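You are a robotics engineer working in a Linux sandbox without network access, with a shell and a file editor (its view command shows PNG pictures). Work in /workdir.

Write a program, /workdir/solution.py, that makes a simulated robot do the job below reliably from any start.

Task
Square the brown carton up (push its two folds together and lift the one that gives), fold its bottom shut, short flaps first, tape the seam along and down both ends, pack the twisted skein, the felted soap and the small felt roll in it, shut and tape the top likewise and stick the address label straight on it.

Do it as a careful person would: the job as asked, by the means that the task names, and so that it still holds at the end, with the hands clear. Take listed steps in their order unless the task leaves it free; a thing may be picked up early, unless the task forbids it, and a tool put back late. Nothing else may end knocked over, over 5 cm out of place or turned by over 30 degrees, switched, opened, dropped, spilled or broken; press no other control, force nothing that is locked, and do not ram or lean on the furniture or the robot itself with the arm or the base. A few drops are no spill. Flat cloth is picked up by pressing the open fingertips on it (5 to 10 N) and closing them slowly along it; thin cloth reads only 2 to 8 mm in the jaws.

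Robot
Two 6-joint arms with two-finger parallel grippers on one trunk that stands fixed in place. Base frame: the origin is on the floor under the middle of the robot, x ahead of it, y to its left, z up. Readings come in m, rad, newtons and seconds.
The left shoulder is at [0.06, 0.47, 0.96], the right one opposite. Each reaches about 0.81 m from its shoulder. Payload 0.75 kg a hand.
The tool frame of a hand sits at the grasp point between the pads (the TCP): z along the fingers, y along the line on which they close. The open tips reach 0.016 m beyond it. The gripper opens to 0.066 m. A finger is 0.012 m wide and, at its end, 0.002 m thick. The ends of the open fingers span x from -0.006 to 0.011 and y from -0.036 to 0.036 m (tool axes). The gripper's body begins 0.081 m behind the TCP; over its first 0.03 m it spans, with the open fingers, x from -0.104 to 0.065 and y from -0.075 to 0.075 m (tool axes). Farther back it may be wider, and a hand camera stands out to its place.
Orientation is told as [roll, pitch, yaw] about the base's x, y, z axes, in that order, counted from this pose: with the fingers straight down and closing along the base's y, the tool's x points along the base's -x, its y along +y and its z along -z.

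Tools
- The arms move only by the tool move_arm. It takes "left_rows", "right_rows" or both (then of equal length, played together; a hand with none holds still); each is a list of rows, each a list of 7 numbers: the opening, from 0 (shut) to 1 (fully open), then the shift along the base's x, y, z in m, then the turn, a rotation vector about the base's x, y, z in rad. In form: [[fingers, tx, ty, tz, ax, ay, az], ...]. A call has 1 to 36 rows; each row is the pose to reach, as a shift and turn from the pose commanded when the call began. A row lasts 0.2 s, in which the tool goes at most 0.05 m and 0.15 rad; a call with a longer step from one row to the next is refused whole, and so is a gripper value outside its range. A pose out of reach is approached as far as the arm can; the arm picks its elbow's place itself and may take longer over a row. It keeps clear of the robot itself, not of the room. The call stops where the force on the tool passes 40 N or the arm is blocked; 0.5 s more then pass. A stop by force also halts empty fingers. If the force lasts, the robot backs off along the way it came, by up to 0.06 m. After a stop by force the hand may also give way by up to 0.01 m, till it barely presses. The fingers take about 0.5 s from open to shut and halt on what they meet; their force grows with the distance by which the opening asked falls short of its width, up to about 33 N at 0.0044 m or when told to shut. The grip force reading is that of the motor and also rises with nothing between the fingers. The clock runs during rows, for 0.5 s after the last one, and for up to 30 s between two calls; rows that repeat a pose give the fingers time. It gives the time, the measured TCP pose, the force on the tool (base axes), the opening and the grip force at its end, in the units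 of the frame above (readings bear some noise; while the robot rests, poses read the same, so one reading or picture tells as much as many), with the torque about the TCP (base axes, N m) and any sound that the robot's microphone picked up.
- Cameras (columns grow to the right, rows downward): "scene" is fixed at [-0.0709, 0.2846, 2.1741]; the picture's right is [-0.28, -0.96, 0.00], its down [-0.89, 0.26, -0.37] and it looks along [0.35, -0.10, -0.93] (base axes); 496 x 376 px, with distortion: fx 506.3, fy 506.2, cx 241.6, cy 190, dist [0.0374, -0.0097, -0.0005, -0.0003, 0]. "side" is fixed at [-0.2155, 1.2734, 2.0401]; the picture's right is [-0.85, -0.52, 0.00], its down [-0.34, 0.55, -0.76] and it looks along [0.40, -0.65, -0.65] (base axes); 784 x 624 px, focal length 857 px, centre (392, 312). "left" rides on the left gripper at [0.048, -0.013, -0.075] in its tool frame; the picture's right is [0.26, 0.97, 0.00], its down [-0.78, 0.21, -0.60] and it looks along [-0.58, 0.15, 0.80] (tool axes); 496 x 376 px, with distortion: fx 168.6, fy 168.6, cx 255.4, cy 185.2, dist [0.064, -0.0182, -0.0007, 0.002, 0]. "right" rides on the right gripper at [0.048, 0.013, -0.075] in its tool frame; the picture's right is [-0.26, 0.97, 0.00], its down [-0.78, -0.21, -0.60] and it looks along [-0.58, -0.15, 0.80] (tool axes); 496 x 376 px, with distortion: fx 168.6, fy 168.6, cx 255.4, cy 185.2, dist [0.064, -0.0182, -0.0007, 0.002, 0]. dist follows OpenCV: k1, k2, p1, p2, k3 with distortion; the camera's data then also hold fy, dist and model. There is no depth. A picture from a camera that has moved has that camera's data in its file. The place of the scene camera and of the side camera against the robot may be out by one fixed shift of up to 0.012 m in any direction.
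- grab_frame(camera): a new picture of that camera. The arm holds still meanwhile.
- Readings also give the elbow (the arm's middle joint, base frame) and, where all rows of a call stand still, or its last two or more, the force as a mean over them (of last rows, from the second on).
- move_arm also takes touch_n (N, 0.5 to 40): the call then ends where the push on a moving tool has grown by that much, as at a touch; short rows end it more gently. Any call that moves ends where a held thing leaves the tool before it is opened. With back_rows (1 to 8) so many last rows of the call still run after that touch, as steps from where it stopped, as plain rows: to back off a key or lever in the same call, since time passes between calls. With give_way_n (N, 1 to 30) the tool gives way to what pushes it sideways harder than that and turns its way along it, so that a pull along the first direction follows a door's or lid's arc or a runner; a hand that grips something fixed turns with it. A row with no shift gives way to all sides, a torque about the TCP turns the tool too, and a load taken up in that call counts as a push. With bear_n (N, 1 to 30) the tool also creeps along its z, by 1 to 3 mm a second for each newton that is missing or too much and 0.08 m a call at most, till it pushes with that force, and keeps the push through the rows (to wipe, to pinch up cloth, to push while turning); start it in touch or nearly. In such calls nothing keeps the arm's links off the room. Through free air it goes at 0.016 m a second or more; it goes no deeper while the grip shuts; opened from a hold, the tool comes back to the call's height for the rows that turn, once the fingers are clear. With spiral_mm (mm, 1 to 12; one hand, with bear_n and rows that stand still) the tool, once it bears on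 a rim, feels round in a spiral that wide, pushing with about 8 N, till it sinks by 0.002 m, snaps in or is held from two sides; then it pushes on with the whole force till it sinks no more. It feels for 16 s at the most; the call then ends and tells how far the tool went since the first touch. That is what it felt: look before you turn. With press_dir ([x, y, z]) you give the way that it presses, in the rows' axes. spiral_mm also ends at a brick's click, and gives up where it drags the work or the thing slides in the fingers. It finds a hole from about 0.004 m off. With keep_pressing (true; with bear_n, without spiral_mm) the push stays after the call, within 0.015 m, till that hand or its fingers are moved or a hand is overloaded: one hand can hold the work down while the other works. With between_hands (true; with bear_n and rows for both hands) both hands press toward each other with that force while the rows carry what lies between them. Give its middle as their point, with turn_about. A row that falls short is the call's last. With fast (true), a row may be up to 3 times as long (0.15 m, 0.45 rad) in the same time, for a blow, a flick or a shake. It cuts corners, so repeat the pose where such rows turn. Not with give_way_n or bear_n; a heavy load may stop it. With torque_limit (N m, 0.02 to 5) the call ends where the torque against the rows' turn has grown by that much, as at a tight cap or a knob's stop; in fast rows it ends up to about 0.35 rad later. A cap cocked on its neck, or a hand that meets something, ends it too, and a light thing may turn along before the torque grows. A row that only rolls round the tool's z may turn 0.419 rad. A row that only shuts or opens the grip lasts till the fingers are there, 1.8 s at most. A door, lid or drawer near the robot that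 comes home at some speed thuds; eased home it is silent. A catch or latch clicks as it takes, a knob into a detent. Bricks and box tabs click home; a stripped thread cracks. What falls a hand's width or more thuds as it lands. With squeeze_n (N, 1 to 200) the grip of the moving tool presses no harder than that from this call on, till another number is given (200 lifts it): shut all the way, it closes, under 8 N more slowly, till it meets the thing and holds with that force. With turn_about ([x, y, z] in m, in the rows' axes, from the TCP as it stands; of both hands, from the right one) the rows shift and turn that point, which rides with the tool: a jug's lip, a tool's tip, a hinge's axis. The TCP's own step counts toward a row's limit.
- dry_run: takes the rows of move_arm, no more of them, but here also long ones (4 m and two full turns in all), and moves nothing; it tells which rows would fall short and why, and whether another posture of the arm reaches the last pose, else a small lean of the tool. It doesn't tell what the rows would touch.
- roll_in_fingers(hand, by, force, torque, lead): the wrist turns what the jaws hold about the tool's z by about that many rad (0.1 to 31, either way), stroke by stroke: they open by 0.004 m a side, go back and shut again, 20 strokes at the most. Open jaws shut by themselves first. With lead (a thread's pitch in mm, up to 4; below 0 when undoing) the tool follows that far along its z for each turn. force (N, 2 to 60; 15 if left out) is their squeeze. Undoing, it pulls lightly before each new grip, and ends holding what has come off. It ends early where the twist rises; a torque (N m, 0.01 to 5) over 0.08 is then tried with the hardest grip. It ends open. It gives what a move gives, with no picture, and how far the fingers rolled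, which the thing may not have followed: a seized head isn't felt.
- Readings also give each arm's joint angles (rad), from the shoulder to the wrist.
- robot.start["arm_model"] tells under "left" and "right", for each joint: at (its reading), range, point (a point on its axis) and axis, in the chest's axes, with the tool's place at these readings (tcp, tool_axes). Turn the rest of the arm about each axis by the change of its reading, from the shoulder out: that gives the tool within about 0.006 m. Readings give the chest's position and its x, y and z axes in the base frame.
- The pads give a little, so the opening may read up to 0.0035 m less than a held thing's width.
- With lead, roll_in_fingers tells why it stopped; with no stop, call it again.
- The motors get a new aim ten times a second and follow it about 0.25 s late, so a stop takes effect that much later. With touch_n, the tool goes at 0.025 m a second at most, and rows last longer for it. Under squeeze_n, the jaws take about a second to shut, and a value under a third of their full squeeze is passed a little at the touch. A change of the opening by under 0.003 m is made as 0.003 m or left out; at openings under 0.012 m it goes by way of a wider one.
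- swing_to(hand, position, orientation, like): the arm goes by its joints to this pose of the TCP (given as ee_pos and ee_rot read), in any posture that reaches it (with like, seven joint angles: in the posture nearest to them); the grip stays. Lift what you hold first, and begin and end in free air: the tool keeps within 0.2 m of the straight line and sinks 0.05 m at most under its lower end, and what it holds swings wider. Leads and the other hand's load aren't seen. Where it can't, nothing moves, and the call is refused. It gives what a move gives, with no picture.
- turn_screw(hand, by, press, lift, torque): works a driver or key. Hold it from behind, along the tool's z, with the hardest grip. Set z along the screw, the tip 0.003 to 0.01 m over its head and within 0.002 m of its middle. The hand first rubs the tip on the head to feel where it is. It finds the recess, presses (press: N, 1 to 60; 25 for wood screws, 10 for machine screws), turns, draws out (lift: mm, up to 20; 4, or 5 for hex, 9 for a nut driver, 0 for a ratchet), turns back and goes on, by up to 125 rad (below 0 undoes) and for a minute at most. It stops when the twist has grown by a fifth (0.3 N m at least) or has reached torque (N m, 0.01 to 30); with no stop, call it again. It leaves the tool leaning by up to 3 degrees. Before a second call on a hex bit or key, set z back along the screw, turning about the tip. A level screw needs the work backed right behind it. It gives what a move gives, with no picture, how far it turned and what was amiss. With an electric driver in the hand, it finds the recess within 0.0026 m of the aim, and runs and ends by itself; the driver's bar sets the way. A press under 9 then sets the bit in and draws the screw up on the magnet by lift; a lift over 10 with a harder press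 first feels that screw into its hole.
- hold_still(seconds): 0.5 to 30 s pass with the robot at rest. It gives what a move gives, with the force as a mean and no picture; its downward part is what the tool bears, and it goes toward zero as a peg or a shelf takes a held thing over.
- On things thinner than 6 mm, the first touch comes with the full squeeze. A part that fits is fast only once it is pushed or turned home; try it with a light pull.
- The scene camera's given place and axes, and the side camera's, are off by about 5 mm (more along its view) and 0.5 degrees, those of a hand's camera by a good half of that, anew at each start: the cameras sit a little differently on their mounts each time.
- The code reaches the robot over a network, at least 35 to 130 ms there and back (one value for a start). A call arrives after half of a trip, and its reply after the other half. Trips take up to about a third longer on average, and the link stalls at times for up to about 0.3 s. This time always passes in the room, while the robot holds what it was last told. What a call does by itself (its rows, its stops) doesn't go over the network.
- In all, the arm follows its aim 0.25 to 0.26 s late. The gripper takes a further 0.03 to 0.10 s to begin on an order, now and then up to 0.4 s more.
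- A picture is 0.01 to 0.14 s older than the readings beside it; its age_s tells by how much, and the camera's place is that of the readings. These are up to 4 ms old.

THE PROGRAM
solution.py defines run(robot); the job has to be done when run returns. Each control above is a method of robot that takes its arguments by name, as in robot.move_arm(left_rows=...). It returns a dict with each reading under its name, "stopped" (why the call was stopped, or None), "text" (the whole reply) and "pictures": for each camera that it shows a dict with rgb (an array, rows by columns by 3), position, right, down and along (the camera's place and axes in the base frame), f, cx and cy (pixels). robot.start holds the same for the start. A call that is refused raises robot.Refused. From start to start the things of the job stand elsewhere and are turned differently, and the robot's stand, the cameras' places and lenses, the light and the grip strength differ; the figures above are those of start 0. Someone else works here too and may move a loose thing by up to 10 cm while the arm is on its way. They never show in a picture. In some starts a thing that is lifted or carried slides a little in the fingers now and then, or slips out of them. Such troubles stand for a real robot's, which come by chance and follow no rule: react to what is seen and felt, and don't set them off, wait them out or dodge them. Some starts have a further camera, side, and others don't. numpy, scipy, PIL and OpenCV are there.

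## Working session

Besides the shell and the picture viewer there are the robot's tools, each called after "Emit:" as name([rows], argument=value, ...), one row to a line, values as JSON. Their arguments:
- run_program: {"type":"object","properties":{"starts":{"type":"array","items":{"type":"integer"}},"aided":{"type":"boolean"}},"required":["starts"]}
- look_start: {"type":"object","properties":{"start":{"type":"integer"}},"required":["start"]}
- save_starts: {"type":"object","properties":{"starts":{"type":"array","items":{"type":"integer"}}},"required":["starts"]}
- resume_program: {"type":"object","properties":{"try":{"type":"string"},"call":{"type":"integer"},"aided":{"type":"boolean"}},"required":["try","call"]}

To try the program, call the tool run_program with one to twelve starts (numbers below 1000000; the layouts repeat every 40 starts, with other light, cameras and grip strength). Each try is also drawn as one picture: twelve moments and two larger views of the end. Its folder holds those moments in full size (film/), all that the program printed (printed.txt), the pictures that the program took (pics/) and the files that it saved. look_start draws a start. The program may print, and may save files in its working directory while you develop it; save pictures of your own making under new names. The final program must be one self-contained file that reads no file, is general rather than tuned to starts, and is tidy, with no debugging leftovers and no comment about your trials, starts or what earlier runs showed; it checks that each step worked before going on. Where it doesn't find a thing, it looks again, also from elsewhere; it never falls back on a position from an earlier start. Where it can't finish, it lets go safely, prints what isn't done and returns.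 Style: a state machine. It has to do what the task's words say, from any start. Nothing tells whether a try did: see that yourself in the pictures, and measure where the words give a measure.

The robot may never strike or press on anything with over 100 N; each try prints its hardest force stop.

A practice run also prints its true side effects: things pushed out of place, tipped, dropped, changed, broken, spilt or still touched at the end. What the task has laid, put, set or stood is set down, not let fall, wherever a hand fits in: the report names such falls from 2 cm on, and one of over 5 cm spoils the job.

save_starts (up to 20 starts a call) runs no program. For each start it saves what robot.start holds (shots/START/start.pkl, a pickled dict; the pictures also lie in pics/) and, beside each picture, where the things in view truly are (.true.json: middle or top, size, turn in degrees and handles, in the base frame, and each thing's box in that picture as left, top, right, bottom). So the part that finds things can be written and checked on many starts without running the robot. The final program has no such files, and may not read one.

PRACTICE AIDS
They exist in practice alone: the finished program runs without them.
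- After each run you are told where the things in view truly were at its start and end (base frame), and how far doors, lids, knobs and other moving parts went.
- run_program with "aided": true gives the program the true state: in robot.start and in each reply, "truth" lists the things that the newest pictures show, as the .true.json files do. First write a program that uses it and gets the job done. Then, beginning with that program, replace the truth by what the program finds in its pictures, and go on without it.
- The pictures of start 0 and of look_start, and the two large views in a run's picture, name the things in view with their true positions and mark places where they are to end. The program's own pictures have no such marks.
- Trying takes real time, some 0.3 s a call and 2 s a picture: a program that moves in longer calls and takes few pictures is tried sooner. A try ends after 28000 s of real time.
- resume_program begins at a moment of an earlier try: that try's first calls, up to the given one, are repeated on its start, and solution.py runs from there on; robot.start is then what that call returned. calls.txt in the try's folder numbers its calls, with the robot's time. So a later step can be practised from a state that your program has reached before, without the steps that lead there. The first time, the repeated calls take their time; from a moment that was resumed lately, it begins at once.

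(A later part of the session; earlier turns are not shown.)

```bash
cd /workdir; cat dev/src/b_eyes.py | head -c 29000
```

```text
# ---------------------------------------------------------------- pictures

CARD = vec(170, 136, 99)
# Lowest and highest hue, saturation and brightness, once the carton has been made to look like CARD.
COLOURS = {"purple": ((240, 0.22, 30), (325, 1, 300)), "pink": ((335, 0.3, 120), (376, 1, 400)),
           "green": ((80, 0.28, 45), (140, 1, 300)), "teal": ((152, 0.34, 55), (200, 1, 300)),
           "white": ((0, 0, 150), (360, 0.17, 600))}
# Parts of things: colour, height, middle, half sizes, corner radius, and half the width of a paper band round it.
PARTS = {"skein": [("purple", 0.018, (0, 0), (0.075, 0.018), 0.016, 0.018)],
         "roll": [("green", 0.019, (0, 0), (0.065, 0.019), 0.004, 0.018)],
         "soap": [("pink", 0.016, (0, 0), (0.041, 0.027), 0.018, 0.012)],
         "gun": [("teal", 0.054, (0.04, 0.0085), (0.037, 0.037), 0.037, 0), ("teal", 0.029, (-0.093, -0.018), (0.06, 0.012), 0.004, 0)],
         "label": [("white", 0.075, (0, 0), (0.057, 0.038), 0, 0)]}


class View:
    """One picture, with the place of its camera."""

    def __init__(self, picture, camera, arm=None, gain=1.0):
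        self.rgb, self.camera, self.arm, self.gain = np.ascontiguousarray(picture["rgb"]), camera, arm, gain
        self.given = np.array(picture["position"], float), np.column_stack([picture[k] for k in ("right", "down", "along")])
        self.K = np.array([[picture["f"], 0, picture["cx"]], [0, picture.get("fy", picture["f"]), picture["cy"]], [0, 0, 1]])
        self.dist = np.array(picture.get("dist", np.zeros(5)), float)
        if arm:
            self.raw, self.model = arm.raw, arm.fk(arm.raw[2])[:2]
        smooth = cv2.GaussianBlur(self.rgb.astype(np.float32), (0, 0), 0.8)
        self.log = np.log(smooth + 10)
        bright, dull = smooth.max(axis=2), smooth.min(axis=2)
        grey = ((bright < 115) & (bright - dull < 0.18 * bright + 5)).astype(np.uint8)
        self.robot = cv2.dilate(cv2.morphologyEx(grey, cv2.MORPH_OPEN, np.ones((4, 4))), np.ones((5, 5)))
        self.position, self.axes = self.given
        self.responses = {}

    def place(self, mount):
        """Correct the camera's place for its mount (turn, shift) and for the offsets of the arm that bears it."""
        position, axes = self.given
        position, axes = position + axes @ mount[3:], axes @ turn(mount[:3])
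        if self.arm:
            (p, _, q), (p0, R0) = self.raw, self.model
            p1, R1 = self.arm.pose(q + self.arm.offset)
            position, axes = p + p1 - p0 + R1 @ R0.T @ (position - p), R1 @ R0.T @ axes
        self.position, self.axes = position, axes
        return self

    def project(self, points):
        local = (points - self.position) @ self.axes
        depth = np.maximum(local[..., 2], 1e-6)
        x, y = local[..., 0] / depth, local[..., 1] / depth
        k1, k2, p1, p2, k3 = self.dist
        r2 = np.minimum(x * x + y * y, 4.0)
        scale = 1 + r2 * (k1 + r2 * (k2 + r2 * k3))
        u = (x * scale + 2 * p1 * x * y + p2 * (r2 + 2 * x * x)) * self.K[0, 0] + self.K[0, 2]
        v = (y * scale + 2 * p2 * x * y + p1 * (r2 + 2 * y * y)) * self.K[1, 1] + self.K[1, 2]
        return np.where((r2 < 4.0)[..., None], np.stack([u, v], axis=-1), -1e3)

    def bearings(self, pixels):
        """Directions in the camera's own axes."""
        flat = cv2.undistortPoints(np.asarray(pixels, float).reshape(-1, 1, 2), self.K, self.dist)[:, 0]
        return units(np.column_stack([flat, np.ones(len(flat))]))

    def on_plane(self, pixels, z):
        rays = self.bearings(pixels) @ self.axes.T
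        return self.position + rays * ((z - self.position[2]) / np.minimum(rays[:, 2:], -1e-3))

    @staticmethod
    def at(image, pixels, outside=0):
        column, row = np.rint(pixels[..., 0]).astype(int), np.rint(pixels[..., 1]).astype(int)
        inside = (column > 1) & (row > 1) & (column < image.shape[1] - 2) & (row < image.shape[0] - 2)
        values = image[row * inside, column * inside]
        values[~inside] = outside
        return values

    def clear(self, pixels):
        return self.at(self.robot, pixels, 1) == 0

    def mask(self, colour):
        """Which pixels have this colour; dark print counts as part of white paper."""
        hsv = cv2.cvtColor((cv2.GaussianBlur(self.rgb, (0, 0), 0.6) * self.gain).astype(np.float32), cv2.COLOR_RGB2HSV)
        low, high = COLOURS[colour]
        hsv[..., 0] = (hsv[..., 0] - low[0]) % 360 + low[0]
        mask = ((hsv >= low) & (hsv <= high)).all(axis=2).astype(np.uint8)
        if colour == "white":
            cv2.drawContours(mask, cv2.findContours(mask, cv2.RETR_EXTERNAL, cv2.CHAIN_APPROX_SIMPLE)[0], -1, 1, -1)
        return mask

    def shows(self, colour, points):
        """1 where points have this colour, -1 where they have another, 0 where they can't be seen."""
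        pixels = self.project(points)
        return np.where(self.at(self.mask(colour), pixels) > 0, 1.0, -1.0 * self.clear(pixels))

    def sees(self, points, panels):
        """Which points no panel (corner and two sides) hides."""
        seen = np.ones(len(points), bool)
        away = np.linalg.norm(points - self.position, axis=1)
        for corner, a, b in panels:
            inverse = np.linalg.inv(np.column_stack([a, b, np.cross(a, b)]))
            eye, ray = inverse @ (self.position - corner), (points - self.position) @ inverse.T
            k = -eye[2] / np.where(np.abs(ray[:, 2]) < 1e-9, 1e-9, ray[:, 2])
            hit = eye[:2] + k[:, None] * ray[:, :2]
            seen &= ~((k > 0) & ((1 - k) * away > 0.008) & (np.abs(hit - 0.5) < 0.51).all(axis=1))
        return seen

    def across(self, points, tangents):
        """Pixels of points on edges, and the directions across these edges."""
        pixels = self.project(points)
        along = units(self.project(points + 0.001 * tangents) - pixels)
        return pixels, along[..., ::-1] * [1, -1]

    def edges(self, shape, window):
        """For the shape's points that show an edge within the window: their numbers and the planes that hold the edges."""
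        points, tangents, panels = shape
        pixels, normals = self.across(points, tangents)
        which = np.flatnonzero(self.clear(pixels) & self.sees(points, panels))
        if not len(which):
            return which, np.zeros((0, 3)), 0
        pixels, normals = pixels[which], normals[which]
        width = np.clip(window * self.K[0, 0] / np.linalg.norm(points[which] - self.position, axis=1), 1.2, 9.0)[:, None]
        steps = np.arange(-16, 16.1, 0.5)
        line = (pixels[:, None] + steps[:, None] * normals[:, None]).astype(np.float32)
        profile = cv2.remap(self.log, line[..., 0], line[..., 1], cv2.INTER_LINEAR, borderMode=cv2.BORDER_REPLICATE)
        slope = np.linalg.norm(np.gradient(profile, axis=1), axis=2) * self.clear(line)
        weight = np.minimum(slope, 0.12) * np.exp(-0.5 * (steps / width) ** 2)
        found = weight.max(axis=1) > 0.018
        off = (weight ** 4 @ steps) / ((weight ** 4).sum(axis=1) + 1e-20)
        spot, along = pixels + off[:, None] * normals, normals[:, ::-1] * [1, -1]
        return which[found], units(np.cross(self.bearings(spot), self.bearings(spot + along)))[found], len(which)

    def gaps(self, points, planes):
        """How far points lie off the planes of their edges, in units of the expected error."""
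        local = (points - self.position) @ self.axes
        return (local * planes).sum(axis=1) / (0.0008 + 0.3 * np.linalg.norm(local, axis=1) / self.K[0, 0])

    def response(self, spread):
        """For six directions, how much of an edge lies within so many pixels, over what is usual around."""
        if spread in self.responses:
            return self.responses[spread]
        gx, gy = (cv2.Sobel(self.log, -1, *order, scale=0.125) for order in ((1, 0), (0, 1)))
        slopes = [np.linalg.norm(gx * cos(a) + gy * sin(a), axis=2) for a in range(0, 180, 30)]
        size = 2 * int(spread) + 1
        maps = []
        for k, slope in enumerate(slopes):
            edge = np.clip((slope - slopes[k - 3] - 0.008) / 0.05, 0, 1) * (self.robot == 0)
            edge = cv2.GaussianBlur(cv2.dilate(edge.astype(np.float32), np.ones((size, size))), (0, 0), 0.5 + 0.5 * spread)
            maps.append((edge - cv2.blur(edge, (8 * size + 9,) * 2)) * (self.robot == 0))
        return self.responses.setdefault(spread, np.stack(maps, axis=-1))

    def match(self, response, points, tangents):
        """The response at points on edges."""
        pixels, normals = self.across(points, tangents)
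        bins = np.rint(np.arctan2(normals[..., 1], normals[..., 0]) / math.radians(30)).astype(int) % 6
        return np.take_along_axis(self.at(response, pixels), bins[..., None], axis=-1)[..., 0]


def soften(residuals, scale):
    """Residuals whose squares grow only slowly beyond the scale, so that strays count little."""
    return scale * np.sign(residuals) * np.sqrt(np.log1p((residuals / scale) ** 2))


def outline(lines, panels=()):
    """A shape: points along lines (start, end, number of points), their directions, and the panels that may hide them."""
    points = [a + np.outer((np.arange(n) + 0.5) / n, b - a) for a, b, n in lines]
    return np.vstack(points), np.vstack([np.tile(unit(b - a), (n, 1)) for a, b, n in lines]), list(panels)


def moved(shape, t, R):
    points, tangents, panels = shape
    return points @ R.T + t, tangents @ R.T, [(R @ c + t, R @ a, R @ b) for c, a, b in panels]


def placed(shape, x, y, yaw):
    return moved(shape, vec(x, y, TABLE), rot(Z, yaw))


def search(shape, views, guess, span, turn_span, step):
    """The places (x, y, yaw) on the table around a guess where a shape meets most edges, the best first."""
    offsets = np.arange(-span, span + 1e-6, step)
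    shifts = np.array([(dx, dy, 0) for dx in offsets for dy in offsets])
    yaws = guess[2] + np.arange(-turn_span, turn_span + 1e-6, 400 * step)
    scores = np.zeros((len(yaws), len(shifts)))
    for view in views:
        response = view.response(min(4, int(0.6 * step * view.K[0, 0] / norm(view.position - level(guess)))))
        for k, yaw in enumerate(yaws):
            points, tangents, panels = placed(shape, *guess[:2], yaw)
            seen = np.flatnonzero(view.sees(points, panels))[::2]
            scores[k] += view.match(response, points[seen] + shifts[:, None], tangents[seen]).sum(axis=1)
    peaks = []
    for flat in np.argsort(-scores, axis=None)[:300]:
        k, i = divmod(flat, len(shifts))
        peak = vec(guess[0] + shifts[i, 0], guess[1] + shifts[i, 1], yaws[k])
        if all(norm((peak - other) * vec(1, 1, 0.002)) > 2.5 * step for other in peaks):
            peaks.append(peak)
    return peaks[:3]


def refine(shape_of, start, spread, views, windows=(0.007, 0.004, 0.003, 0.002)):
    """Fit the numbers of a shape to the edges in the views. Also gives the share of its visible points that lie on one."""
    start, spread, y, share = np.array(start, float), np.array(spread, float), np.zeros(len(start)), 0.0
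    for window in windows:
        shape = shape_of(start + y * spread)
        found = [view.edges(shape, window) for view in views]

        def gaps(y):
            points = shape_of(start + y * spread)[0]
            return np.concatenate([view.gaps(points[which], planes) for view, (which, planes, _) in zip(views, found)])

        y = least_squares(lambda y: np.r_[soften(gaps(y), 1.5), 2 * y], y, max_nfev=5).x
        share = (np.abs(gaps(y)) < 1.5).sum() / (sum(f[2] for f in found) + 20)
    return start + y * spread, share


def stencil(part, yaw, cell, size):
    """Weights on a grid: 1 on the turned part, -1 in a margin round it."""
    _, _, middle, half, radius, band = part
    steps = cell * np.arange(-size, size + 1)
    local = np.abs(np.stack(np.meshgrid(steps, steps, indexing="ij"), axis=-1) @ rot(Z, yaw)[:2, :2] - middle)
    out = local - half + radius
    gap = np.linalg.norm(np.maximum(out, 0), axis=2) + np.minimum(out.max(axis=2), 0) - radius
    weight = np.interp(gap, [-0.004, 0.004, 0.009, 0.013], [1, -1, -1, 0])
    return (weight * (local[..., 0] >= band)).astype(np.float32)


def spot(name, views, guess, span, base=TABLE):
    """The place (x, y, yaw) of a thing within a span of a guess, by its colours; and how well it shows."""
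    parts = PARTS[name]
    radius = max(norm(np.abs(part[2]) + part[3]) for part in parts) + 0.013
    place, yaws = vec(*guess[:2], 0), np.arange(-90, 90, 7.5)
    for cell, span in ((0.005, span), (0.002, 0.016)):
        size, reach = round(radius / cell), round(span / cell)
        steps = cell * np.arange(-size - reach, size + reach + 1)
        grid = np.stack(np.meshgrid(place[0] + steps, place[1] + steps, [base], indexing="ij"), axis=-1)[:, :, 0]
        scores, whole = 0.0, 0.0
        for part in parts:
            shown = np.array([view.shows(part[0], grid + part[1] * Z) for view in views])
            seen = np.abs(shown).sum(axis=0)
            evidence = ((shown.sum(axis=0) + seen) / (2 * seen + 1e-6) - 0.3 * (seen > 0)).astype(np.float32)
            stencils = [stencil(part, place[2] + yaw, cell, size) for yaw in yaws]
            scores = scores + np.array([cv2.matchTemplate(evidence, s, cv2.TM_CCORR) for s in stencils])
            whole += (stencils[0] * ((stencils[0] > 0) - 0.3)).sum()
        weight = np.maximum(0.0, scores - scores.max() + (1e-6 if cell > 0.002 else 0.04) * whole)
        shifts = steps[size:-size]
        place += [np.sum(weight * axis) / weight.sum() for axis in (shifts[:, None], shifts, yaws[:, None, None])]
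        yaws = np.arange(-15, 15.1, 1.5)
    return place, scores.max() / whole


def flat_carton():
    """The flat carton about the middle of its lower long wall; x runs from its left fold to its right fold."""
    lines = [(vec(-0.105, -0.05, 0.004), vec(-0.105, 0.05, 0.004), 8), (vec(0.245, -0.05, 0.008), vec(0.245, 0.05, 0.008), 8)]
    for k in (1, -1):
        for (x0, y0), (x1, y1), z, n in (((-0.1, 0.1215), (0.03, 0.1215), 0.002, 10), ((0.04, 0.1215), (0.24, 0.1215), 0.011, 16),
                                         ((-0.1015, 0.055), (-0.1015, 0.115), 0.004, 6), ((0.035, 0.055), (0.035, 0.115), 0.01, 6),
                                         ((0.2415, 0.055), (0.2415, 0.115), 0.008, 6)):
            lines.append((vec(x0, k * y0, z), vec(x1, k * y1, z), n))
    return outline(lines)


def find_flat(views, guess, span, turn_span):
    """The place of the flat carton, and how well it shows."""
    flat = flat_carton()
    best = sorted(views, key=lambda v: -v.clear(v.project(placed(flat, *guess)[0])).sum())[:5]
    return max((refine(lambda x: placed(flat, *x), peak, (0.02, 0.02, 5), views)
                for peak in search(flat, best, guess, span, turn_span, 0.012)), key=lambda fit: fit[1])


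FAR, LEFT, NEAR, RIGHT = range(4)


class Carton:
    """The squared carton. Its numbers: x, y, heading of the far end, shear, and the angles of the upper flaps."""

    # How it is turned from standing, how high the middle of its walls lies and how far it reaches below that.
    POSES = {"lying": (rot(X, 90), 0.074, 0.1205), "bottom up": (np.eye(3), 0.1215, 0.1205),
             "on end": (rot(Y, -90), 0.109, 0.052), "upright": (np.eye(3), 0.052, 0.052)}

    def __init__(self, pose, x, y, yaw, shear=0.0):
        self.pose, self.numbers = pose, vec(x, y, yaw, shear, 0, 0, 0, 0)
        self.attitude, self.lift, self.foot = self.POSES[pose]

    @property
    def middle(self):
        return level(self.numbers, TABLE + self.lift)

    @property
    def top(self):
        return self.middle + 0.053 * Z

    @property
    def yaw(self):
        return self.numbers[2]

    @property
    def flaps(self):
        return self.numbers[4:]

    @staticmethod
    def creases(shear):
        """For each flap: the middle of its crease, half the crease's run, and the direction into the carton."""
        end, across = (LONG / 2 + 0.002) * X, (SHORT / 2 + 0.002) * heading(90 + shear)
        return [(k * middle + (HIGH / 2 - lower) * Z, k * run, k * inward) for k in (1, -1)
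                for middle, run, inward, lower in ((end, across, -heading(shear), 0.004), (across, end, -Y, 0.0))]

    def crease(self, flap):
        """The middle of a crease, its direction, the direction into the carton and that of the flap when it stands."""
        axes, (middle, run, inward) = rot(Z, self.yaw) @ self.attitude, self.creases(self.numbers[3])[flap]
        return self.middle + axes @ middle, axes @ unit(run), axes @ inward, axes @ Z

    def on_flap(self, flap, angle, radius, off=0.0):
        """A point so far from the crease and so far off the outer face."""
        middle, _, inward, up = self.crease(flap)
        return middle + (radius * sin(angle) - off * cos(angle)) * inward + (radius * cos(angle) + off * sin(angle)) * up

    def shape(self, numbers, only=None):
        """Its edges, or only those of one flap."""
        lines, panels, creases = [], [], self.creases(numbers[3])
        for flap, (middle, run, inward) in enumerate(creases):
            angle, n = numbers[4 + flap], round(norm(run) / 0.008)
            out, half, foot = FLAP * (sin(angle) * inward + cos(angle) * Z), run - BOARD * unit(run), level(middle, -self.foot)
            panels += [(middle - half, 2 * half, out), (foot - run, 2 * run, middle - foot)]
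            if only == flap or only is None and (flap % 2 or min(numbers[5], numbers[7]) < 75):
                lines += [(middle + out - half, middle + out + half, n)]
                lines += [(middle + k * half + 0.15 * out, middle + k * half + out, 5) for k in (1, -1)]
            if only is None:
                corner = foot + run * (-1) ** flap - 0.0012 * (inward + creases[(flap + 1) % 4][2])
                lines += [(foot - run - 0.0017 * inward, foot + run - 0.0017 * inward, n), (middle - half, middle + half, n // 2),
                          (corner, level(corner, HIGH / 2), round((self.foot + HIGH / 2) / 0.013))]
        lift = self.lift * (cos(numbers[3]) if self.pose == "lying" else 1.0)
        return placed(moved(outline(lines, panels), lift * Z, self.attitude), *numbers[:3])

    def blocks(self):
        return [(c + (a + b) / 2, np.column_stack([unit(a), unit(b), unit(np.cross(a, b))]), vec(norm(a), norm(b), BOARD) / 2)
                for c, a, b in self.shape(self.numbers)[2]]

    def fit(self, views, span, doubt):
        """Its numbers as the views show them, and how well they show. doubt: how far each flap's angle may be out."""
        def scan(numbers, index, offsets, only):
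            def score(offset):
                points, tangents, panels = self.shape(numbers + offset * np.eye(8)[index], only)
                return sum(v.match(v.response(1 if v.arm else 0), points, tangents)[v.sees(points, panels)].sum() for v in views)
            numbers[index] += max(offsets, key=score)

        fits, body = [], moved(self.shape(np.r_[0, 0, 0, self.numbers[3:]]), -TABLE * Z, np.eye(3))
        for peak in search(body, views, self.numbers[:3], span, 8 + 200 * span, 0.006 if span < 0.05 else 0.012):
            numbers = refine(self.shape, np.r_[peak, self.numbers[3:]], (0.02, 0.02, 8, 15) + (1,) * 4, views, (0.012, 0.008))[0]
            for flap in np.flatnonzero(doubt):
                scan(numbers, 4 + flap, np.arange(-doubt[flap], doubt[flap] + 1, 4.0), flap)
            fits.append(refine(self.shape, numbers, (0.02, 0.02, 8, 10) + (8,) * 4, views, (0.005, 0.003, 0.002)))
        return max(fits, key=lambda fit: fit[1])

    def tape_shown(self, views):
        """From one end wall over the seam to the other: how much more orange the middle is than the card beside it."""
        end, axes = LONG / 2 + 0.004, rot(Z, self.yaw)
        spots = [(vec(x, 0, 0), Z) for x in np.linspace(-0.09, 0.09, 7)] + [(vec(k * end, 0, -z), k * X) for k in (1, -1) for z in (0.016, 0.03)]

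        def contrast(view, point, normal):
            pixels = view.project(self.top + (point + np.outer((-0.008, 0, 0.008, -0.055, -0.045, 0.045, 0.055), Y)) @ axes.T)
            clear, orange = view.clear(pixels), view.at(view.log, pixels) @ vec(1, 0, -1)
            if unit(view.position - self.top - axes @ point) @ axes @ normal < 0.1 or not (clear[1] and clear[3:].any()):
                return -math.inf
            return np.median(orange[:3]) - np.median(orange[3:][clear[3:]])

        return np.array([max(contrast(view, *place) for view in views) for place in spots])


HANDLE, ROLLER, HUB = vec(-0.05, -0.018, 0), vec(0.1415, -0.0505, 0), vec(0.04, 0.0085, 0)


def gun_seat(tilt, roll=0.0, yaw=0.0, *slid):
    """The tape gun's origin and axes in the frame of the tool that holds it."""
    axes = lean(0, tilt, 180).T @ turn(np.radians([roll, 0, yaw]))
    return -axes @ (HANDLE + (slid or NONE)), axes


def find_held_gun(view, p, R):
    """The tape gun's seat in the tool at p, R, and how well it shows."""
    lines = [(HUB + 0.024 * Z + r * heading(a - 4), HUB + 0.024 * Z + r * heading(a + 4), 1) for r in (0.037, 0.054) for a in range(0, 360, 8)]
    lines += [(vec(-0.11, v, 0.013), vec(-0.021, v, 0.013), 14) for v in (-0.0285, -0.0075)]
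    shape = outline(lines + [(vec(-0.017, -0.025, 0.013), vec(-0.017, -0.011, 0.013), 6)])
    view.robot[:] = 0
    x, share = max((refine(lambda x: moved(moved(shape, *gun_seat(*x)), p, R), (tilt, 0, 0, 0, 0, 0), (8, 3, 3, 0.01, 0.003, 0.005),
                           [view], (0.01, 0.006, 0.004, 0.002, 0.0015)) for tilt in range(15, 56, 10)), key=lambda fit: fit[1])
    return gun_seat(*x), share


def matches(views):
    """Pairs of bearings to the same features: numbers of the two views and the bearing in each."""
    sift, matcher, features, rows = cv2.SIFT_create(nfeatures=1200, contrastThreshold=0.02), cv2.BFMatcher(), [], []
    for view in views:
        grey = cv2.resize(cv2.cvtColor(view.rgb, cv2.COLOR_RGB2GRAY), None, fx=2, fy=2, interpolation=cv2.INTER_CUBIC)
        spots, codes = sift.detectAndCompute(grey, cv2.resize(1 - view.robot, None, fx=2, fy=2))
        features.append((view.bearings(np.array([s.pt for s in spots]) / 2 - 0.25), codes) if len(spots) > 10 else None)
    for i, j in itertools.combinations(range(len(views)), 2):
        if features[i] is None or features[j] is None:
            continue
        pairs = [a for a, b in matcher.knnMatch(features[i][1], features[j][1], k=2) if a.distance < 0.7 * b.distance]
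        a, b = features[i][0][[m.queryIdx for m in pairs]], features[j][0][[m.trainIdx for m in pairs]]
        good = np.abs(np.cross(a @ views[i].axes.T, b @ views[j].axes.T) @ unit(views[j].position - views[i].position)) < 0.12
        if good.sum() >= 8:
            rows += [(i, j, *x, *y) for x, y in zip(a[good], b[good])][::1 + good.sum() // 50]
    return np.array(rows)


class Eyes:
    """Takes pictures and works out where the cameras and the hands truly are."""

    def __init__(self, hands):
        self.hands = hands
        self.mounts = {camera: np.zeros(6) for camera in ("left", "right", "scene")}
        self.gains = dict.fromkeys(self.mounts, 1.0)

    def look(self, arm=None):
        camera = arm.name if arm else "scene"
        picture = self.hands.robot.grab_frame(camera=camera)["pictures"][camera]
        return View(picture, camera, arm, self.gains[camera]).place(self.mounts[camera])

    def look_all(self):
        return [self.look(self.hands.L), self.look(self.hands.R), self.look()]

    def calibrate(self, views):
        """Fit joint offsets, camera mounts and the flat carton's place to features and edges; gives that place."""
        arms, pairs, flat = (self.hands.L, self.hands.R), matches(views), flat_carton()
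        first, second = pairs[:, 0].astype(int), pairs[:, 1].astype(int)
        per_arm = [0.02] * 3 + [0.07] * 3 + [0.004] * 3 + [0.005] * 3 + [0.003] * 3
        spread = np.array(per_arm * 2 + [0.01] * 3 + [0.012] * 3 + [0.05, 0.05, 10])
        base = np.zeros(len(spread))

        def apply(y):
            x = base + y * spread
            for arm, part in zip(arms, (x[:15], x[15:30])):
                arm.offset, arm.shift, self.mounts[arm.name] = part[:6], part[6:9], part[9:]
            self.mounts["scene"] = x[30:36]
            for view in views:
                view.place(self.mounts[view.camera])
            return x[36:]

        def residuals(y, scale, found=None):
            points = placed(flat, *apply(y))[0]
            places, axes = np.array([v.position for v in views]), np.array([v.axes for v in views])
            a, b = np.einsum("nij,nj->ni", axes[first], pairs[:, 2:5]), np.einsum("nij,nj->ni", axes[second], pairs[:, 5:])
            na, nb = np.cross(places[second] - places[first], a), np.cross(places[second] - places[first], b)
            parts = [soften((na * b).sum(axis=1) / np.sqrt((na ** 2 + nb ** 2).sum(axis=1)) / 0.003, scale), 2 * y]
            if found:
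                gaps = [v.gaps(points[which], planes) for v, (which, planes, _) in zip(views, found)]
                return np.concatenate(parts + [soften(np.concatenate(gaps), scale)])
            drift = [np.mean([v.position - v.given[0] for v in views if v.arm is arm], axis=0) / 0.002 for arm in arms]
            return np.concatenate(parts + drift)

        y = np.zeros(len(spread))
        for scale in (10, 3, 1.5):
            y = least_squares(residuals, y, args=(scale,), max_nfev=8).x
        apply(y)
        base[36:], share = find_flat(views, (0.44, 0.12, -90), 0.24, 48)
        for window in (0.01, 0.006, 0.003, 0.002):
            shape = placed(flat, *apply(y))
            found = [view.edges(shape, window * (1.5 if view.arm is None else 1)) for view in views]
            y = least_squares(residuals, y, args=(1.5, found), max_nfev=5).x
        place = apply(y)
        for arm in arms:
            arm.correct()
            arm.adopt()
        self.balance(views, place)
        return place, share

    def balance(self, views, place):
        """Even out each camera's brightness and colour cast on the flat carton."""
        face = outline([(vec(-0.1, y, 0.008), vec(0.24, y, 0.008), 16) for y in (-0.09, -0.03, 0.03, 0.09)])
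        points, seen = placed(face, *place)[0], {camera: [np.zeros((0, 3))] for camera in self.gains}
        for view in views:
            pixels = view.project(points)
            seen[view.camera].append(view.at(view.rgb, pixels)[view.clear(pixels)])
        for camera, colours in seen.items():
            if sum(map(len, colours)) > 10:
                self.gains[camera] = CARD / np.median(np.vstack(colours), axis=0)
        for view in views:
            view.gain = self.gains[view.camera]


def table_front(views):
    """The x of the table's front edge."""
    xs = np.arange(0.16, 0.45, 0.003)
    points = np.array([[(x, y, TABLE) for y in np.arange(-0.4, 0.5, 0.015)] for x in xs])
    return xs[np.argmax(sum(view.match(view.response(1), points, Y).sum(axis=1) for view in views))]
```

```bash
cd /workdir; sed -n 1,450p dev/src/c_job.py
```

```text
# ---------------------------------------------------------------- the job

TRIES = 12
# Angles of flaps from upright, inward. A short flap only passes between long flaps that are ajar.
AJAR, HALF_SHUT, SHUT = -6.0, 25.0, 80.0
GUN_WEIGHT = 3.5 * Z
# The way of the gun's roller, in stretches of points: toward the far end, up from the top, pitch of the gun, push
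# toward the far end and push down.
UP_THE_WALL = [[(0.15, 0.05, -90), (0.15, -0.065, -92)],
               [(0.125, -0.07, -93), (0.119, -0.07, -93, -7)],
               [(0.119, -0.03, -95, -7), (0.119, -0.01, -100, -7)]]
ONTO_THE_TOP = [[(0.119, 0.004, -108, -7), (0.115, 0.016, -114, -4), (0.095, 0.014, -116, 0, 2.5)],
                [(0.067, 0.012, -116, 0, 7.5)],
                [(0.03, 0.012, -110, 0, 7.5)]]
ALONG_THE_TOP = [[(0.0, 0.012, -110, 0, 7.5), (-0.03, 0.012, -115, 0, 7.5)],
                 [(-0.06, 0.012, -125, 0, 7.5), (-0.08, 0.012, -135, 0, 7.5)],
                 [(-0.105, 0.012, -146, 0, 7.5), (-0.134, 0.006, -148, 0, 2.5), (-0.132, -0.003, -148)]]
DOWN_THE_WALL = [[(-0.122, -0.003, -148), (-0.119, -0.002, -148, 6), (-0.119, -0.022, -148, 6)],
                 [(-0.119, -0.046, -148, 6)]]
# The things to pack and where each is laid: from the carton's middle toward its far end and to the left, and the height
# from which it is lowered by feel. They keep to the near end, so that the far flap has room to be creased.
ITEMS = {"skein": (-0.025, -0.034, 0.043), "soap": (-0.025, 0.029, 0.05), "roll": (-0.033, -0.007, 0.057)}
SIZES = {"skein": (0.15, 0.038, 0.037), "roll": (0.13, 0.037, 0.038), "soap": (0.082, 0.054, 0.032)}
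# Where the left hand looks from at first (x, y, z, heading, tilt, roll); the right hand mirrors it.
SURVEY = [(0.30, 0.42, 1.02, 0, 15, 0), (0.33, 0.45, 0.98, -50, 30, 0), (0.34, 0.33, 1.0, -60, 45, 50),
          (0.33, 0.22, 0.98, -30, 20, 90), (0.28, 0.18, 1.0, -20, 35, 0), (0.32, 0.17, 0.96, -50, 40, -60),
          (0.30, 0.20, 1.0, 20, 35, -40), (0.33, 0.30, 0.97, 40, 25, 0), (0.27, 0.33, 1.03, -15, 45, 0),
          (0.2, 0.27, 1.04, -10, 20, 0)]


def apart(a, b):
    """How far two places (x, y, yaw) differ, with a turn counted 0.1 m from its middle."""
    return norm(np.subtract(a[:2], b[:2])) + 0.1 * abs(math.radians(wrap(a[2] - b[2], 180)))


def footprint(name, place):
    """The blocks that a thing fills."""
    parts = {"gun": [((0.04, 0.0085), (0.104, 0.104, 0.058)), ((-0.09, -0.018), (0.13, 0.024, 0.046)), ((0.12, -0.035), (0.07, 0.06, 0.054))],
             "label": [((0.026, 0), (0.13, 0.12, 0.075))]}.get(name) or [((0, 0), SIZES[name])]
    return [block(level(place) + rot(Z, place[2]) @ vec(*middle, size[2] / 2), place[2], size) for middle, size in parts]


def lying(place, opening):
    """The carton that lies on a long wall at a place, with the short walls raised by an angle."""
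    return Carton("lying", *(place + 0.072 * cos(opening) * heading(place[2])), opening - 90)


class Job:
    """A state machine: each state does one step, checks it and names the next state."""

    def __init__(self, robot):
        self.hands = Hands(robot)
        self.L, self.R, self.eyes = self.hands.L, self.hands.R, Eyes(self.hands)
        self.go, self.solid = self.hands.go, self.hands.solid
        self.places, self.homes, self.flat, self.opening, self.carton, self.front = {}, {}, None, 0, None, 0.2
        self.visits, self.packed, self.taped, self.labelled = collections.Counter(), set(), set(), False
        self.maybe, self.seat, self.label_grip = [], None, None

    def step(self, state):
        """Run one state and name the next."""
        self.visits[state] += 1
        if self.visits[state] > TRIES:
            return "give_up"
        try:
            return getattr(self, state)()
        except (Trouble, self.hands.robot.Refused) as trouble:
            print(f"{state}: {trouble}")
            return "done" if state == "give_up" else "recover"

    def next_step(self):
        """The step that the squared carton, as it was last seen, is ready for."""
        pose, (far, left, _, right) = self.carton.pose, self.carton.flaps
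        if pose in ("lying", "on end"):
            return "stand_up" if pose == "lying" else "set_upright"
        if pose in self.taped:
            return "tip_over" if pose == "bottom up" else "press_label" if self.label_on_top() is not None else "take_label"
        if self.to_pack:
            return "pick" if max(left, right) < -25 else "spread"
        if min(left, right) > HALF_SHUT:
            return "check_tape" if min(left, right) > 72 else "fold_left"
        if not -14 < left < 3:
            return "spread" if left > 0 else "gather"
        return "fold_near" if far > SHUT or right > HALF_SHUT else "fold_far"

    @property
    def to_pack(self):
        return [name for name in ITEMS if name not in self.packed and self.carton.pose == "upright"]

    # ------------------------------------------------------------ mishaps

    def put_back(self, arm):
        """Set the thing in this hand down where it was taken."""
        name, way = arm.holds, [pose[:2] for pose in arm.way_back]
        if name == "gun":
            way = [(p - axes @ (self.seat[0] + self.seat[1] @ HANDLE), axes) for p, axes in way]
        self.hands.enter(arm, [(0.0,)], lambda: way)
        self.go({arm: [way[1], (way[2][0] + 0.002 * Z, None, None, 0.3 * GUN_WEIGHT * (name == "gun"))]}, step=0.009)
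        self.hands.jaws([arm], 1, NONE)
        self.note(name, self.homes.pop(name))
        self.go({arm: way[0]})

    def free_hands(self):
        """Set down what the hands hold, but for the label, and back them off. What has slipped out is sought below."""
        for arm in (self.R, self.L):
            if arm.holds in self.homes and arm.width < 0.012:
                self.places[arm.holds], arm.holds = level(arm.p, self.places[arm.holds][2]), None
            if arm.holds == "carton":
                self.hands.lower(arm, 0.06 * (arm.width > 0.001))
            if arm.holds in (None, "carton"):
                self.let_go(arm)
            self.go({arm: (arm.aim[0] + np.clip(1.1 - arm.p[2], 0.0, 0.12) * Z, None, None, NONE)}, step=0.015)
            if arm.holds in self.homes:
                self.put_back(arm)

    def recover(self):
        self.free_hands()
        return "survey" if not self.carton else "inspect_lying" if self.carton.pose == "lying" and not self.maybe else "inspect"

    def give_up(self):
        steps = {"square the carton up": self.opening > 72, "shut and tape its bottom": "bottom up" in self.taped,
                 **{f"pack the {name}": name in self.packed for name in ITEMS},
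                 "shut and tape its top": "upright" in self.taped, "stick the label on straight": self.labelled}
        print("Not done:", ", ".join(step for step, done in steps.items() if not done))
        self.free_hands()
        return "done"

    # ------------------------------------------------------------ looking

    def lookout(self, arm, target, bearing=105, rise=42, away=0.27):
        """A pose from which the hand's camera has a target clear of the fingers."""
        toward = bearing * arm.side
        return target + away * (cos(rise) * heading(toward) + sin(rise) * Z), lean(toward + 180, 78 - rise), 1, NONE

    def note(self, name, place):
        self.places[name], self.solid[name] = place, footprint(name, place)

    def locate(self, name, arm):
        """Find a thing anew: from where the hand is, else from other sides. Tells whether it lay as it was thought to."""
        old, views = self.places[name], [self.eyes.look(arm), self.eyes.look()]
        for bearing in (None, 130, 175, 90):
            if bearing:
                self.hands.travel({arm: self.lookout(arm, level(old), -bearing, 55, 0.3)})
                views = views[-2:] + [self.eyes.look(arm), self.eyes.look()]
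            place, score = spot(name, views, old, 0.25 if bearing else 0.13)
            if score > 0.45:
                self.note(name, place)
                return not bearing and apart(old, place) < 0.015
        raise Trouble(f"the {name} is not to be seen")

    def reach_for(self, arm, name, options, way_for):
        """Travel to the start of the best way to a thing and make sure that it still lies there; gives that way."""
        for _ in range(4):
            chosen = self.hands.enter(arm, options, way_for, [name])
            if self.locate(name, arm):
                break
        return way_for(*chosen)

    def taken(self, arm, name, way):
        """Note that a hand has taken a thing by this way; one that had slipped out keeps its first place to return to."""
        arm.holds, self.solid[name] = name, []
        if name not in self.homes:
            self.homes[name], arm.way_back = self.places[name], way

    def watch(self, *arms, doubt=(24, 24, 24, 24)):
        """Find the carton anew, in the pose that it may be in that shows best; these arms are free to go and look."""
        for bearing, span, least in ((105, 0.03, 0.72), (135, 0.13, 0.68), (80, 0.2, 0.6)):
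            if arms:
                self.hands.travel({arm: self.lookout(arm, self.carton.middle, bearing) for arm in arms})
            views = self.eyes.look_all()
            numbers, share, carton = max(((*carton.fit(views, span, doubt), carton) for carton in [self.carton] + self.maybe), key=lambda fit: fit[1])
            if share > least:
                carton.numbers = numbers
                self.carton, self.solid["carton"], self.maybe = carton, carton.blocks(), []
                return
        raise Trouble("the carton does not show as it should")

    def confirm(self):
        """Make sure that nobody has moved the carton while a hand was on its way."""
        views, old = self.eyes.look_all(), self.carton.numbers
        for span in (0.012, 0.13):
            numbers, share = self.carton.fit(views, span, np.zeros(4))
            if share > 0.7 and apart(numbers, old) > 0.015:
                self.carton.numbers = numbers
                raise Trouble("the carton has been moved")
            if share > 0.7:
                return

    def inspect(self, doubt=(96, 96, 96, 96)):
        """Look at the squared carton with the free hands, and name the step that it is ready for."""
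        self.watch(*(arm for arm in (self.L, self.R) if not arm.holds), doubt=doubt)
        return self.next_step()

    def watch_lying(self, wide=0.132):
        """Find the lying carton anew, flat or opened by some angle; tells whether it shows."""
        views = self.eyes.look_all()

        def find(place, angle, span):
            if angle < 5:
                return *find_flat(views, place, span, min(40, 8 + 230 * span)), 0
            numbers, share = lying(place, angle).fit(views, span, np.zeros(4))
            return numbers[:3] + 0.072 * sin(numbers[3]) * heading(numbers[2]), share, 90 + numbers[3]

        others = sorted((a for a in (0, 12, 26, 42, 58, 74, 88) if abs(a - self.opening) > 5), key=lambda a: abs(a - self.opening))
        for angle, span in [(self.opening, 0.024), (self.opening, wide)] + [(a, wide) for a in others]:
            place, share, angle = find(self.flat, angle, span)
            if share > 0.6:
                place, share, angle = find(place, angle, 0.006)
            if share > 0.72:
                self.flat, self.opening, self.carton = place, angle, lying(place, angle)
                self.solid["carton"] = self.carton.blocks() if angle else []
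                return True
        return False

    def lies_still(self):
        place, opening = self.flat, self.opening
        return self.watch_lying() and apart(place, self.flat) < 0.008 and abs(opening - self.opening) < 6

    def inspect_lying(self):
        """Look at the lying carton with both hands, and name the step that it is ready for."""
        middle = level(self.flat, TABLE + 0.07 * sin(self.opening)) + 0.07 * cos(self.opening) * heading(self.flat[2])
        for bearing, away, wide in ((125, 0.27, 0.132), (100, 0.33, 0.25)):
            self.hands.travel({arm: self.lookout(arm, middle, bearing, away=away) for arm in (self.L, self.R)})
            if self.watch_lying(wide):
                return "make_room" if self.opening < 14 else "flatten" if self.opening < 72 else "stand_up"
        raise Trouble("the lying carton is not to be seen")

    def survey(self):
        """Look round with both hands, calibrate on what is seen and find the things."""
        self.solid["back"], views = [between((0.5, -1, 0), (1, 1, 1.04))], []
        for x, y, z, toward, tilt, roll in SURVEY:
            self.hands.travel({arm: (vec(x, y * arm.side, z), lean(toward * arm.side, tilt, roll * arm.side), 1)
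                               for arm in (self.L, self.R)})
            views += [self.eyes.look(self.L), self.eyes.look(self.R)]
        views.append(self.eyes.look())
        self.flat, share = self.eyes.calibrate(views)
        if share < 0.55:
            return "survey"
        self.front = table_front(views)
        self.solid["back"] = [between((self.front + 0.35, -0.02, 0), (1, 0.7, 1.04)), between((self.front + 0.49, -1, 0), (1, 1, 1.1))]
        for name in PARTS:
            side = 1 if name in ITEMS else -1
            place, score = spot(name, [v for v in views if not v.arm or v.arm.side == side], (self.front + 0.2, 0.36 * side), 0.3)
            if score < 0.4:
                return "survey"
            self.note(name, place)
        self.carton = lying(self.flat, 0)
        return "make_room"

    # ------------------------------------------------------------ squaring the carton

    def berth(self, yaw, wish, nearest=0.36, high=0.18):
        """A place for the standing carton at the table's front, as near to the y wished for as other things allow."""
        x = max(nearest, self.front + 0.03 + 0.05 * abs(cos(yaw)) + 0.025 * abs(sin(yaw)))
        rim = np.array([rot(Z, yaw) @ vec(a, b, 0.03) for a in np.linspace(-0.105, 0.105, 5) for b in (-0.07, 0, 0.07)])
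        things = [b for name in ITEMS for b in self.solid.get(name, [])]
        hand = self.R.balls(*self.to_handle(25, 0)[-1], 1)

        def cost(y):
            balls = np.column_stack([rim + vec(x, y, TABLE), np.full(len(rim), 0.045)])
            walls = block((x, y, TABLE), yaw, (LONG + 0.03, SHORT + 0.03, 2 * high))
            return abs(y - wish) + 8 * overlap(balls, self.solid["gun"]) + 5 * overlap(balls, things) + 8 * overlap(hand, [walls])

        return vec(x, min(np.arange(-0.08, 0.12, 0.005), key=cost), yaw)

    def taping_berth(self):
        """With the seam across the right arm, the gun reaches both of its ends."""
        return self.berth(ramp(self.front, 0.29, 0.37, -26, -33), ramp(self.front, 0.29, 0.37, 0.015, -0.01),
                          0.385 if self.carton.pose == "upright" else 0.36)

    def crowding(self, place, fingers=True):
        """How much the flat carton, and the fingers at its folds, would run into other things at this place."""
        spots = [(x, y, 0.012) for x in (-0.097, -0.04, 0.18, 0.237) for y in np.linspace(-0.113, 0.113, 7)]
        spots += [(-0.128, y, 0.022) for y in (-0.02, 0.02)] * fingers + [(0.272, y, 0.024) for y in (-0.01, 0.01)] * fingers
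        balls = np.array([(*(level(place, TABLE + 0.019) + rot(Z, place[2]) @ vec(x, y, 0)), radius) for x, y, radius in spots])
        return overlap(balls, self.solid["gun"]) + 0.5 * overlap(balls, [b for name in ITEMS for b in self.solid[name]])

    def make_room(self):
        """Slide the flat carton to where both hands get at its folds."""
        def cost(place):
            fold = level(place) + 0.26 * heading(place[2])
            return (10 * self.crowding(place) + 3 * max(0.0, abs(place[0] - x - 0.01) - 0.02) + max(0.0, abs(place[1] - 0.12) - 0.04)
                    + 4 * max(0.0, norm(fold - level(self.R.shoulder)) - 0.58) + 0.004 * max(0.0, abs(place[2] + 86) - 8)
                    + 0.3 * apart(place, self.flat) + 5 * self.crowding((place + self.flat) / 2, False))

        x, start = max(0.37, self.front + 0.07), self.flat
        goal = min((vec(x + dx, start[1] + dy, yaw) for dx in (-0.015, 0, 0.02, 0.04)
                    for dy in np.arange(-0.1, 0.061, 0.01) for yaw in range(-102, -69, 6)), key=cost)
        if cost(start) < cost(goal) + 0.07 * self.visits["make_room"]:
            return "square"

        def drag(along, toward, tilt):
            R, places = lean(toward, tilt), [start + (goal - start) * k for k in (0, 0.5, 1)]
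            way = [tip_at(level(p, TABLE + 0.007) + along * heading(p[2]), rot(Z, p[2] - start[2]) @ R, 1,
                          4 * units(level(p - start, 0)) - 6 * Z) for p in places]
            return [(way[0][0] + 0.06 * Z, R, 1, NONE)] + way + [(way[-1][0] + 0.1 * Z, way[-1][1], 1, NONE)]

        options = {arm: [(5 * abs(along - 0.07) + 0.02 * tilt, along, azimuth(level(start) + along * heading(start[2]) - arm.shoulder), tilt)
                         for along in (-0.03, 0.02, 0.07, 0.12, 0.17) for tilt in (0, 6, 12)] for arm in (self.L, self.R)}
        arm = min(options, key=lambda arm: self.hands.choose(arm, options[arm], drag)[2])
        way = drag(*self.hands.enter(arm, options[arm], drag))
        if self.lies_still():
            self.go({arm: way[1:-1]}, step=0.01)
            self.go({arm: (arm.p + 0.08 * Z, None, None, NONE)})
            self.flat = goal
        return "inspect_lying"

    def square(self):
        """Push the two folds together, lift the right one, and bend the walls well over so that they spring back square."""
        L, R, yaw = self.L, self.R, self.flat[2]
        e, shift = heading(yaw), np.clip(self.flat[1] - 0.05, 0.05, 0.12)
        left, right = level(self.flat) - 0.128 * e, level(self.flat) + 0.268 * e

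        def both(up, inward=0.0, force=0.0):
            return {L: tip_at(left + inward * e + up * Z, lean(yaw, 4), 0.6, force * e),
                    R: tip_at(right - inward * e + up * Z, lean(yaw + 180, 14), 0, -force * e)}

        def lifted(angles, effort=1.0):
            ways = {L: [], R: []}
            for angle in angles:
                slide, force = ramp(angle, 30, 90, 0, 1), effort * np.interp(angle, [0, 10, 30, 60, 90], [17, 15, 10, 7, 6])
                arc = SHORT * ((cos(angle) - 1) * e + sin(angle) * Z)
                ways[L].append(tip_at(left + slide * (shift * e + 0.008 * Z), lean(yaw, ramp(angle, 14, 85, 4, 52)), None, force * e))
                ways[R].append(tip_at(right + slide * (shift * e - 0.025 * Z) + arc, lean(yaw + 180, ramp(angle, 40, 90, 14, 0)), None, -force * e))
            return ways

        def over(angle, force):
            return tip_at(top + 0.125 * (cos(angle) * e + (sin(angle) - 1) * Z),
                          lean(yaw + 160, ramp(angle, 100, 140, 0, 25), -20), None, force * (-4 * e - 10 * Z))

        self.hands.travel({arm: (p, axes, 1) for arm, (p, axes, *_) in both(0.09).items()})
        if not self.lies_still():
            return "inspect_lying"
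        self.go(both(0.015), step=0.02, free=True)
        self.hands.settle(L, R, within=0.003)
        self.go(both(-0.006), step=0.005)
        left[2], right[2] = L.tip[2] + 0.0028, R.tip[2] + 0.003
        self.go(both(0.0), step=0.005)
        self.hands.creep(both(0.0, 0.018), 4)
        self.go(both(0.0, 0.02, 2), step=0.005)
        left, right = L.tip, R.tip
        self.go(lifted([0]), step=0.005)
        span = norm(L.tip - R.tip)
        self.go(lifted([2, 4, 6, 8, 10, 14, 18, 22, 26, 30]), step=0.006)
        if not 0.004 < span - norm(L.tip - R.tip) < 0.03:
            self.go(lifted([20, 10, 4], 0.4), step=0.01)
            self.go({arm: [(arm.p + k * 0.02 * e + 0.005 * Z, None, None, NONE), (arm.p + k * 0.04 * e + 0.09 * Z,)]
                     for arm, k in ((L, -1), (R, 1))})
            return "inspect_lying"
        self.go(lifted(range(40, 91, 10)), step=0.01)
        self.flat, self.opening, top = self.flat + shift * e, 84, R.tip - 0.004 * Z
        self.go({R: tip_at(top, R.aim[1], None, -5 * e - 10 * Z)}, step=0.005)
        self.go({L: [tip_at(L.tip + 0.05 * Z - 0.03 * e, L.aim[1], None, NONE), tip_at(left + 0.19 * Z - 0.1 * e, lean(yaw, 13))]})
        self.go({R: [over(angle, ramp(angle, 90, 120, 1, 0.3)) for angle in range(95, 151, 5)]}, step=0.01)
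        self.go({R: [over(angle, 0) for angle in range(150, 99, -10)] + [(top + 0.06 * Z,), (top + 0.1 * Z + 0.02 * e,)]}, step=0.02)
        self.solid["carton"] = lying(self.flat, self.opening).blocks()
        return "inspect_lying"

    def flatten(self):
        """Press a carton that is only ajar flat again, to begin anew."""
        e, axes = heading(self.flat[2]), lean(self.flat[2] + 180, 10)
        way = [tip_at(level(self.flat, TABLE + 0.004) + (0.05 + SHORT * cos(angle)) * e + SHORT * sin(angle) * Z, axes, 1, -5 * Z)
               for angle in np.linspace(self.opening, 0, 8)]
        self.hands.travel({self.R: (way[0][0] + 0.04 * Z, axes, 1)})
        self.go({self.R: way + [(way[-1][0] + 0.1 * Z, axes, 1, NONE)]}, step=0.015)
        self.opening = 8
        return "inspect_lying"

    # ------------------------------------------------------------ holding the carton by a flap

    def pinch_pose(self, flap, angle, along, tilt, roll, radius=0.05):
        """The pose with a flap between the fingers; they lean by tilt in its plane."""
        _, run, inward, up = self.carton.crease(flap)
        axes = np.column_stack([run, np.cross(up, run), up]) @ lean(0, tilt, roll)
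        return self.carton.on_flap(flap, angle, radius) + along * run, rot(np.cross(up, inward), angle) @ axes

    def pinch(self, arm, flap, options, onward=lambda p, R, *more: []):
        """Take hold of a flap. Options: dislike, along, tilt, roll and what more the way onward needs. Gives that way."""
        def way(along, tilt, roll, *more):
            p, R = self.pinch_pose(flap, self.carton.flaps[flap], along, tilt, roll)
            off = self.pinch_pose(flap, self.carton.flaps[flap], along, tilt, roll, 0.11)[0]
            poses = [(off - 0.02 * R[:, 2], R, 1, NONE), (p, R)] + onward(p, R, *more)
            return poses + [self.withdrawn(*poses[-1])]

        chosen = self.hands.enter(arm, options, way)
        poses = way(*chosen)
        self.confirm()
        self.go({arm: poses[1]}, step=0.015)
        self.hands.jaws([arm], 0)
        if not 0.001 < arm.width < 0.009:
            raise Trouble("no flap is between the fingers")
        arm.holds = "carton"
        return poses[2:-1], *chosen[3:]

    @staticmethod
    def withdrawn(p, R):
        return p - 0.035 * R[:, 2] + 0.025 * Z, R

    def let_go(self, *arms):
        self.hands.jaws(arms, 1, NONE)
        self.go({arm: self.withdrawn(*arm.aim) for arm in arms})

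    def swing(self, p, R, after, heights, sense=1):
        """The way of a hand that holds the carton while this turns into another pose; heights are those of its middle."""
        start, axis = self.carton, sense * rotvec(after.attitude @ self.carton.attitude.T)
        way = []
        for k, height in zip(np.linspace(0, 1, len(heights)), heights):
            Q = rot(Z, start.yaw + k * (after.yaw - start.yaw)) @ turn(k * axis) @ rot(Z, -start.yaw)
            way.append((level(start.middle + k * (after.middle - start.middle), TABLE + height) + Q @ (p - start.middle), Q @ R))
        return way

    def expect(self, after):
        """The carton is about to be moved; till it is seen again, it may also be as it was."""
        self.carton, self.solid["carton"], self.maybe = after, after.blocks(), [self.carton]

    def set_down(self, arm, way, after):
        self.expect(after)
        self.go({arm: way[:-1]}, step=0.025)
        self.go({arm: (*way[-1], None, -2 * Z)}, step=0.01)

    def carry(self, arm, place):
        """Slide the carton, which this hand holds, to a place."""
        after = Carton(self.carton.pose, *place)
        after.numbers[3:] = self.carton.numbers[3:]
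        lift = self.carton.lift
        self.set_down(arm, self.swing(*arm.aim, after, (lift + 0.004, lift + 0.01, lift + 0.01, lift + 0.01, lift + 0.008, lift)), after)

    def stand_up(self):
        """Take a short bottom flap and stand the carton on its other end."""
        goals = {yaw: Carton("bottom up", *self.berth(yaw, 0.03), self.carton.numbers[3]) for yaw in (-85, -70, -55)}

        def onward(p, R, yaw):
            return self.swing(p, R, goals[yaw], (0.074, 0.13, 0.17, 0.18, 0.185, 0.175, 0.16, 0.1215))

        options = [(0.01 * abs(tilt - 45) + 0.01 * abs(yaw + 85) + 5 * abs(along + 0.015), along, tilt, roll, yaw)
                   for along in (-0.015, -0.04) for tilt in (30, 45, 55) for roll in (0, 180) for yaw in goals]
        way, yaw = self.pinch(self.L, NEAR, options, onward)
        self.set_down(self.L, way, goals[yaw])
        self.let_go(self.L)
        return self.inspect((24, 24, 24, 24))

    # ------------------------------------------------------------ shutting an end

    def hold(self, arm, along, place):
        """Take the right long flap toward one end, raise it upright, slide the carton to a place, and press it down."""
        carton, after = self.carton, Carton(self.carton.pose, *place)

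        def onward(p, axes, *grasp):
            raised = [self.pinch_pose(RIGHT, angle, *grasp) for angle in np.linspace(carton.flaps[RIGHT], AJAR, 4)]
```

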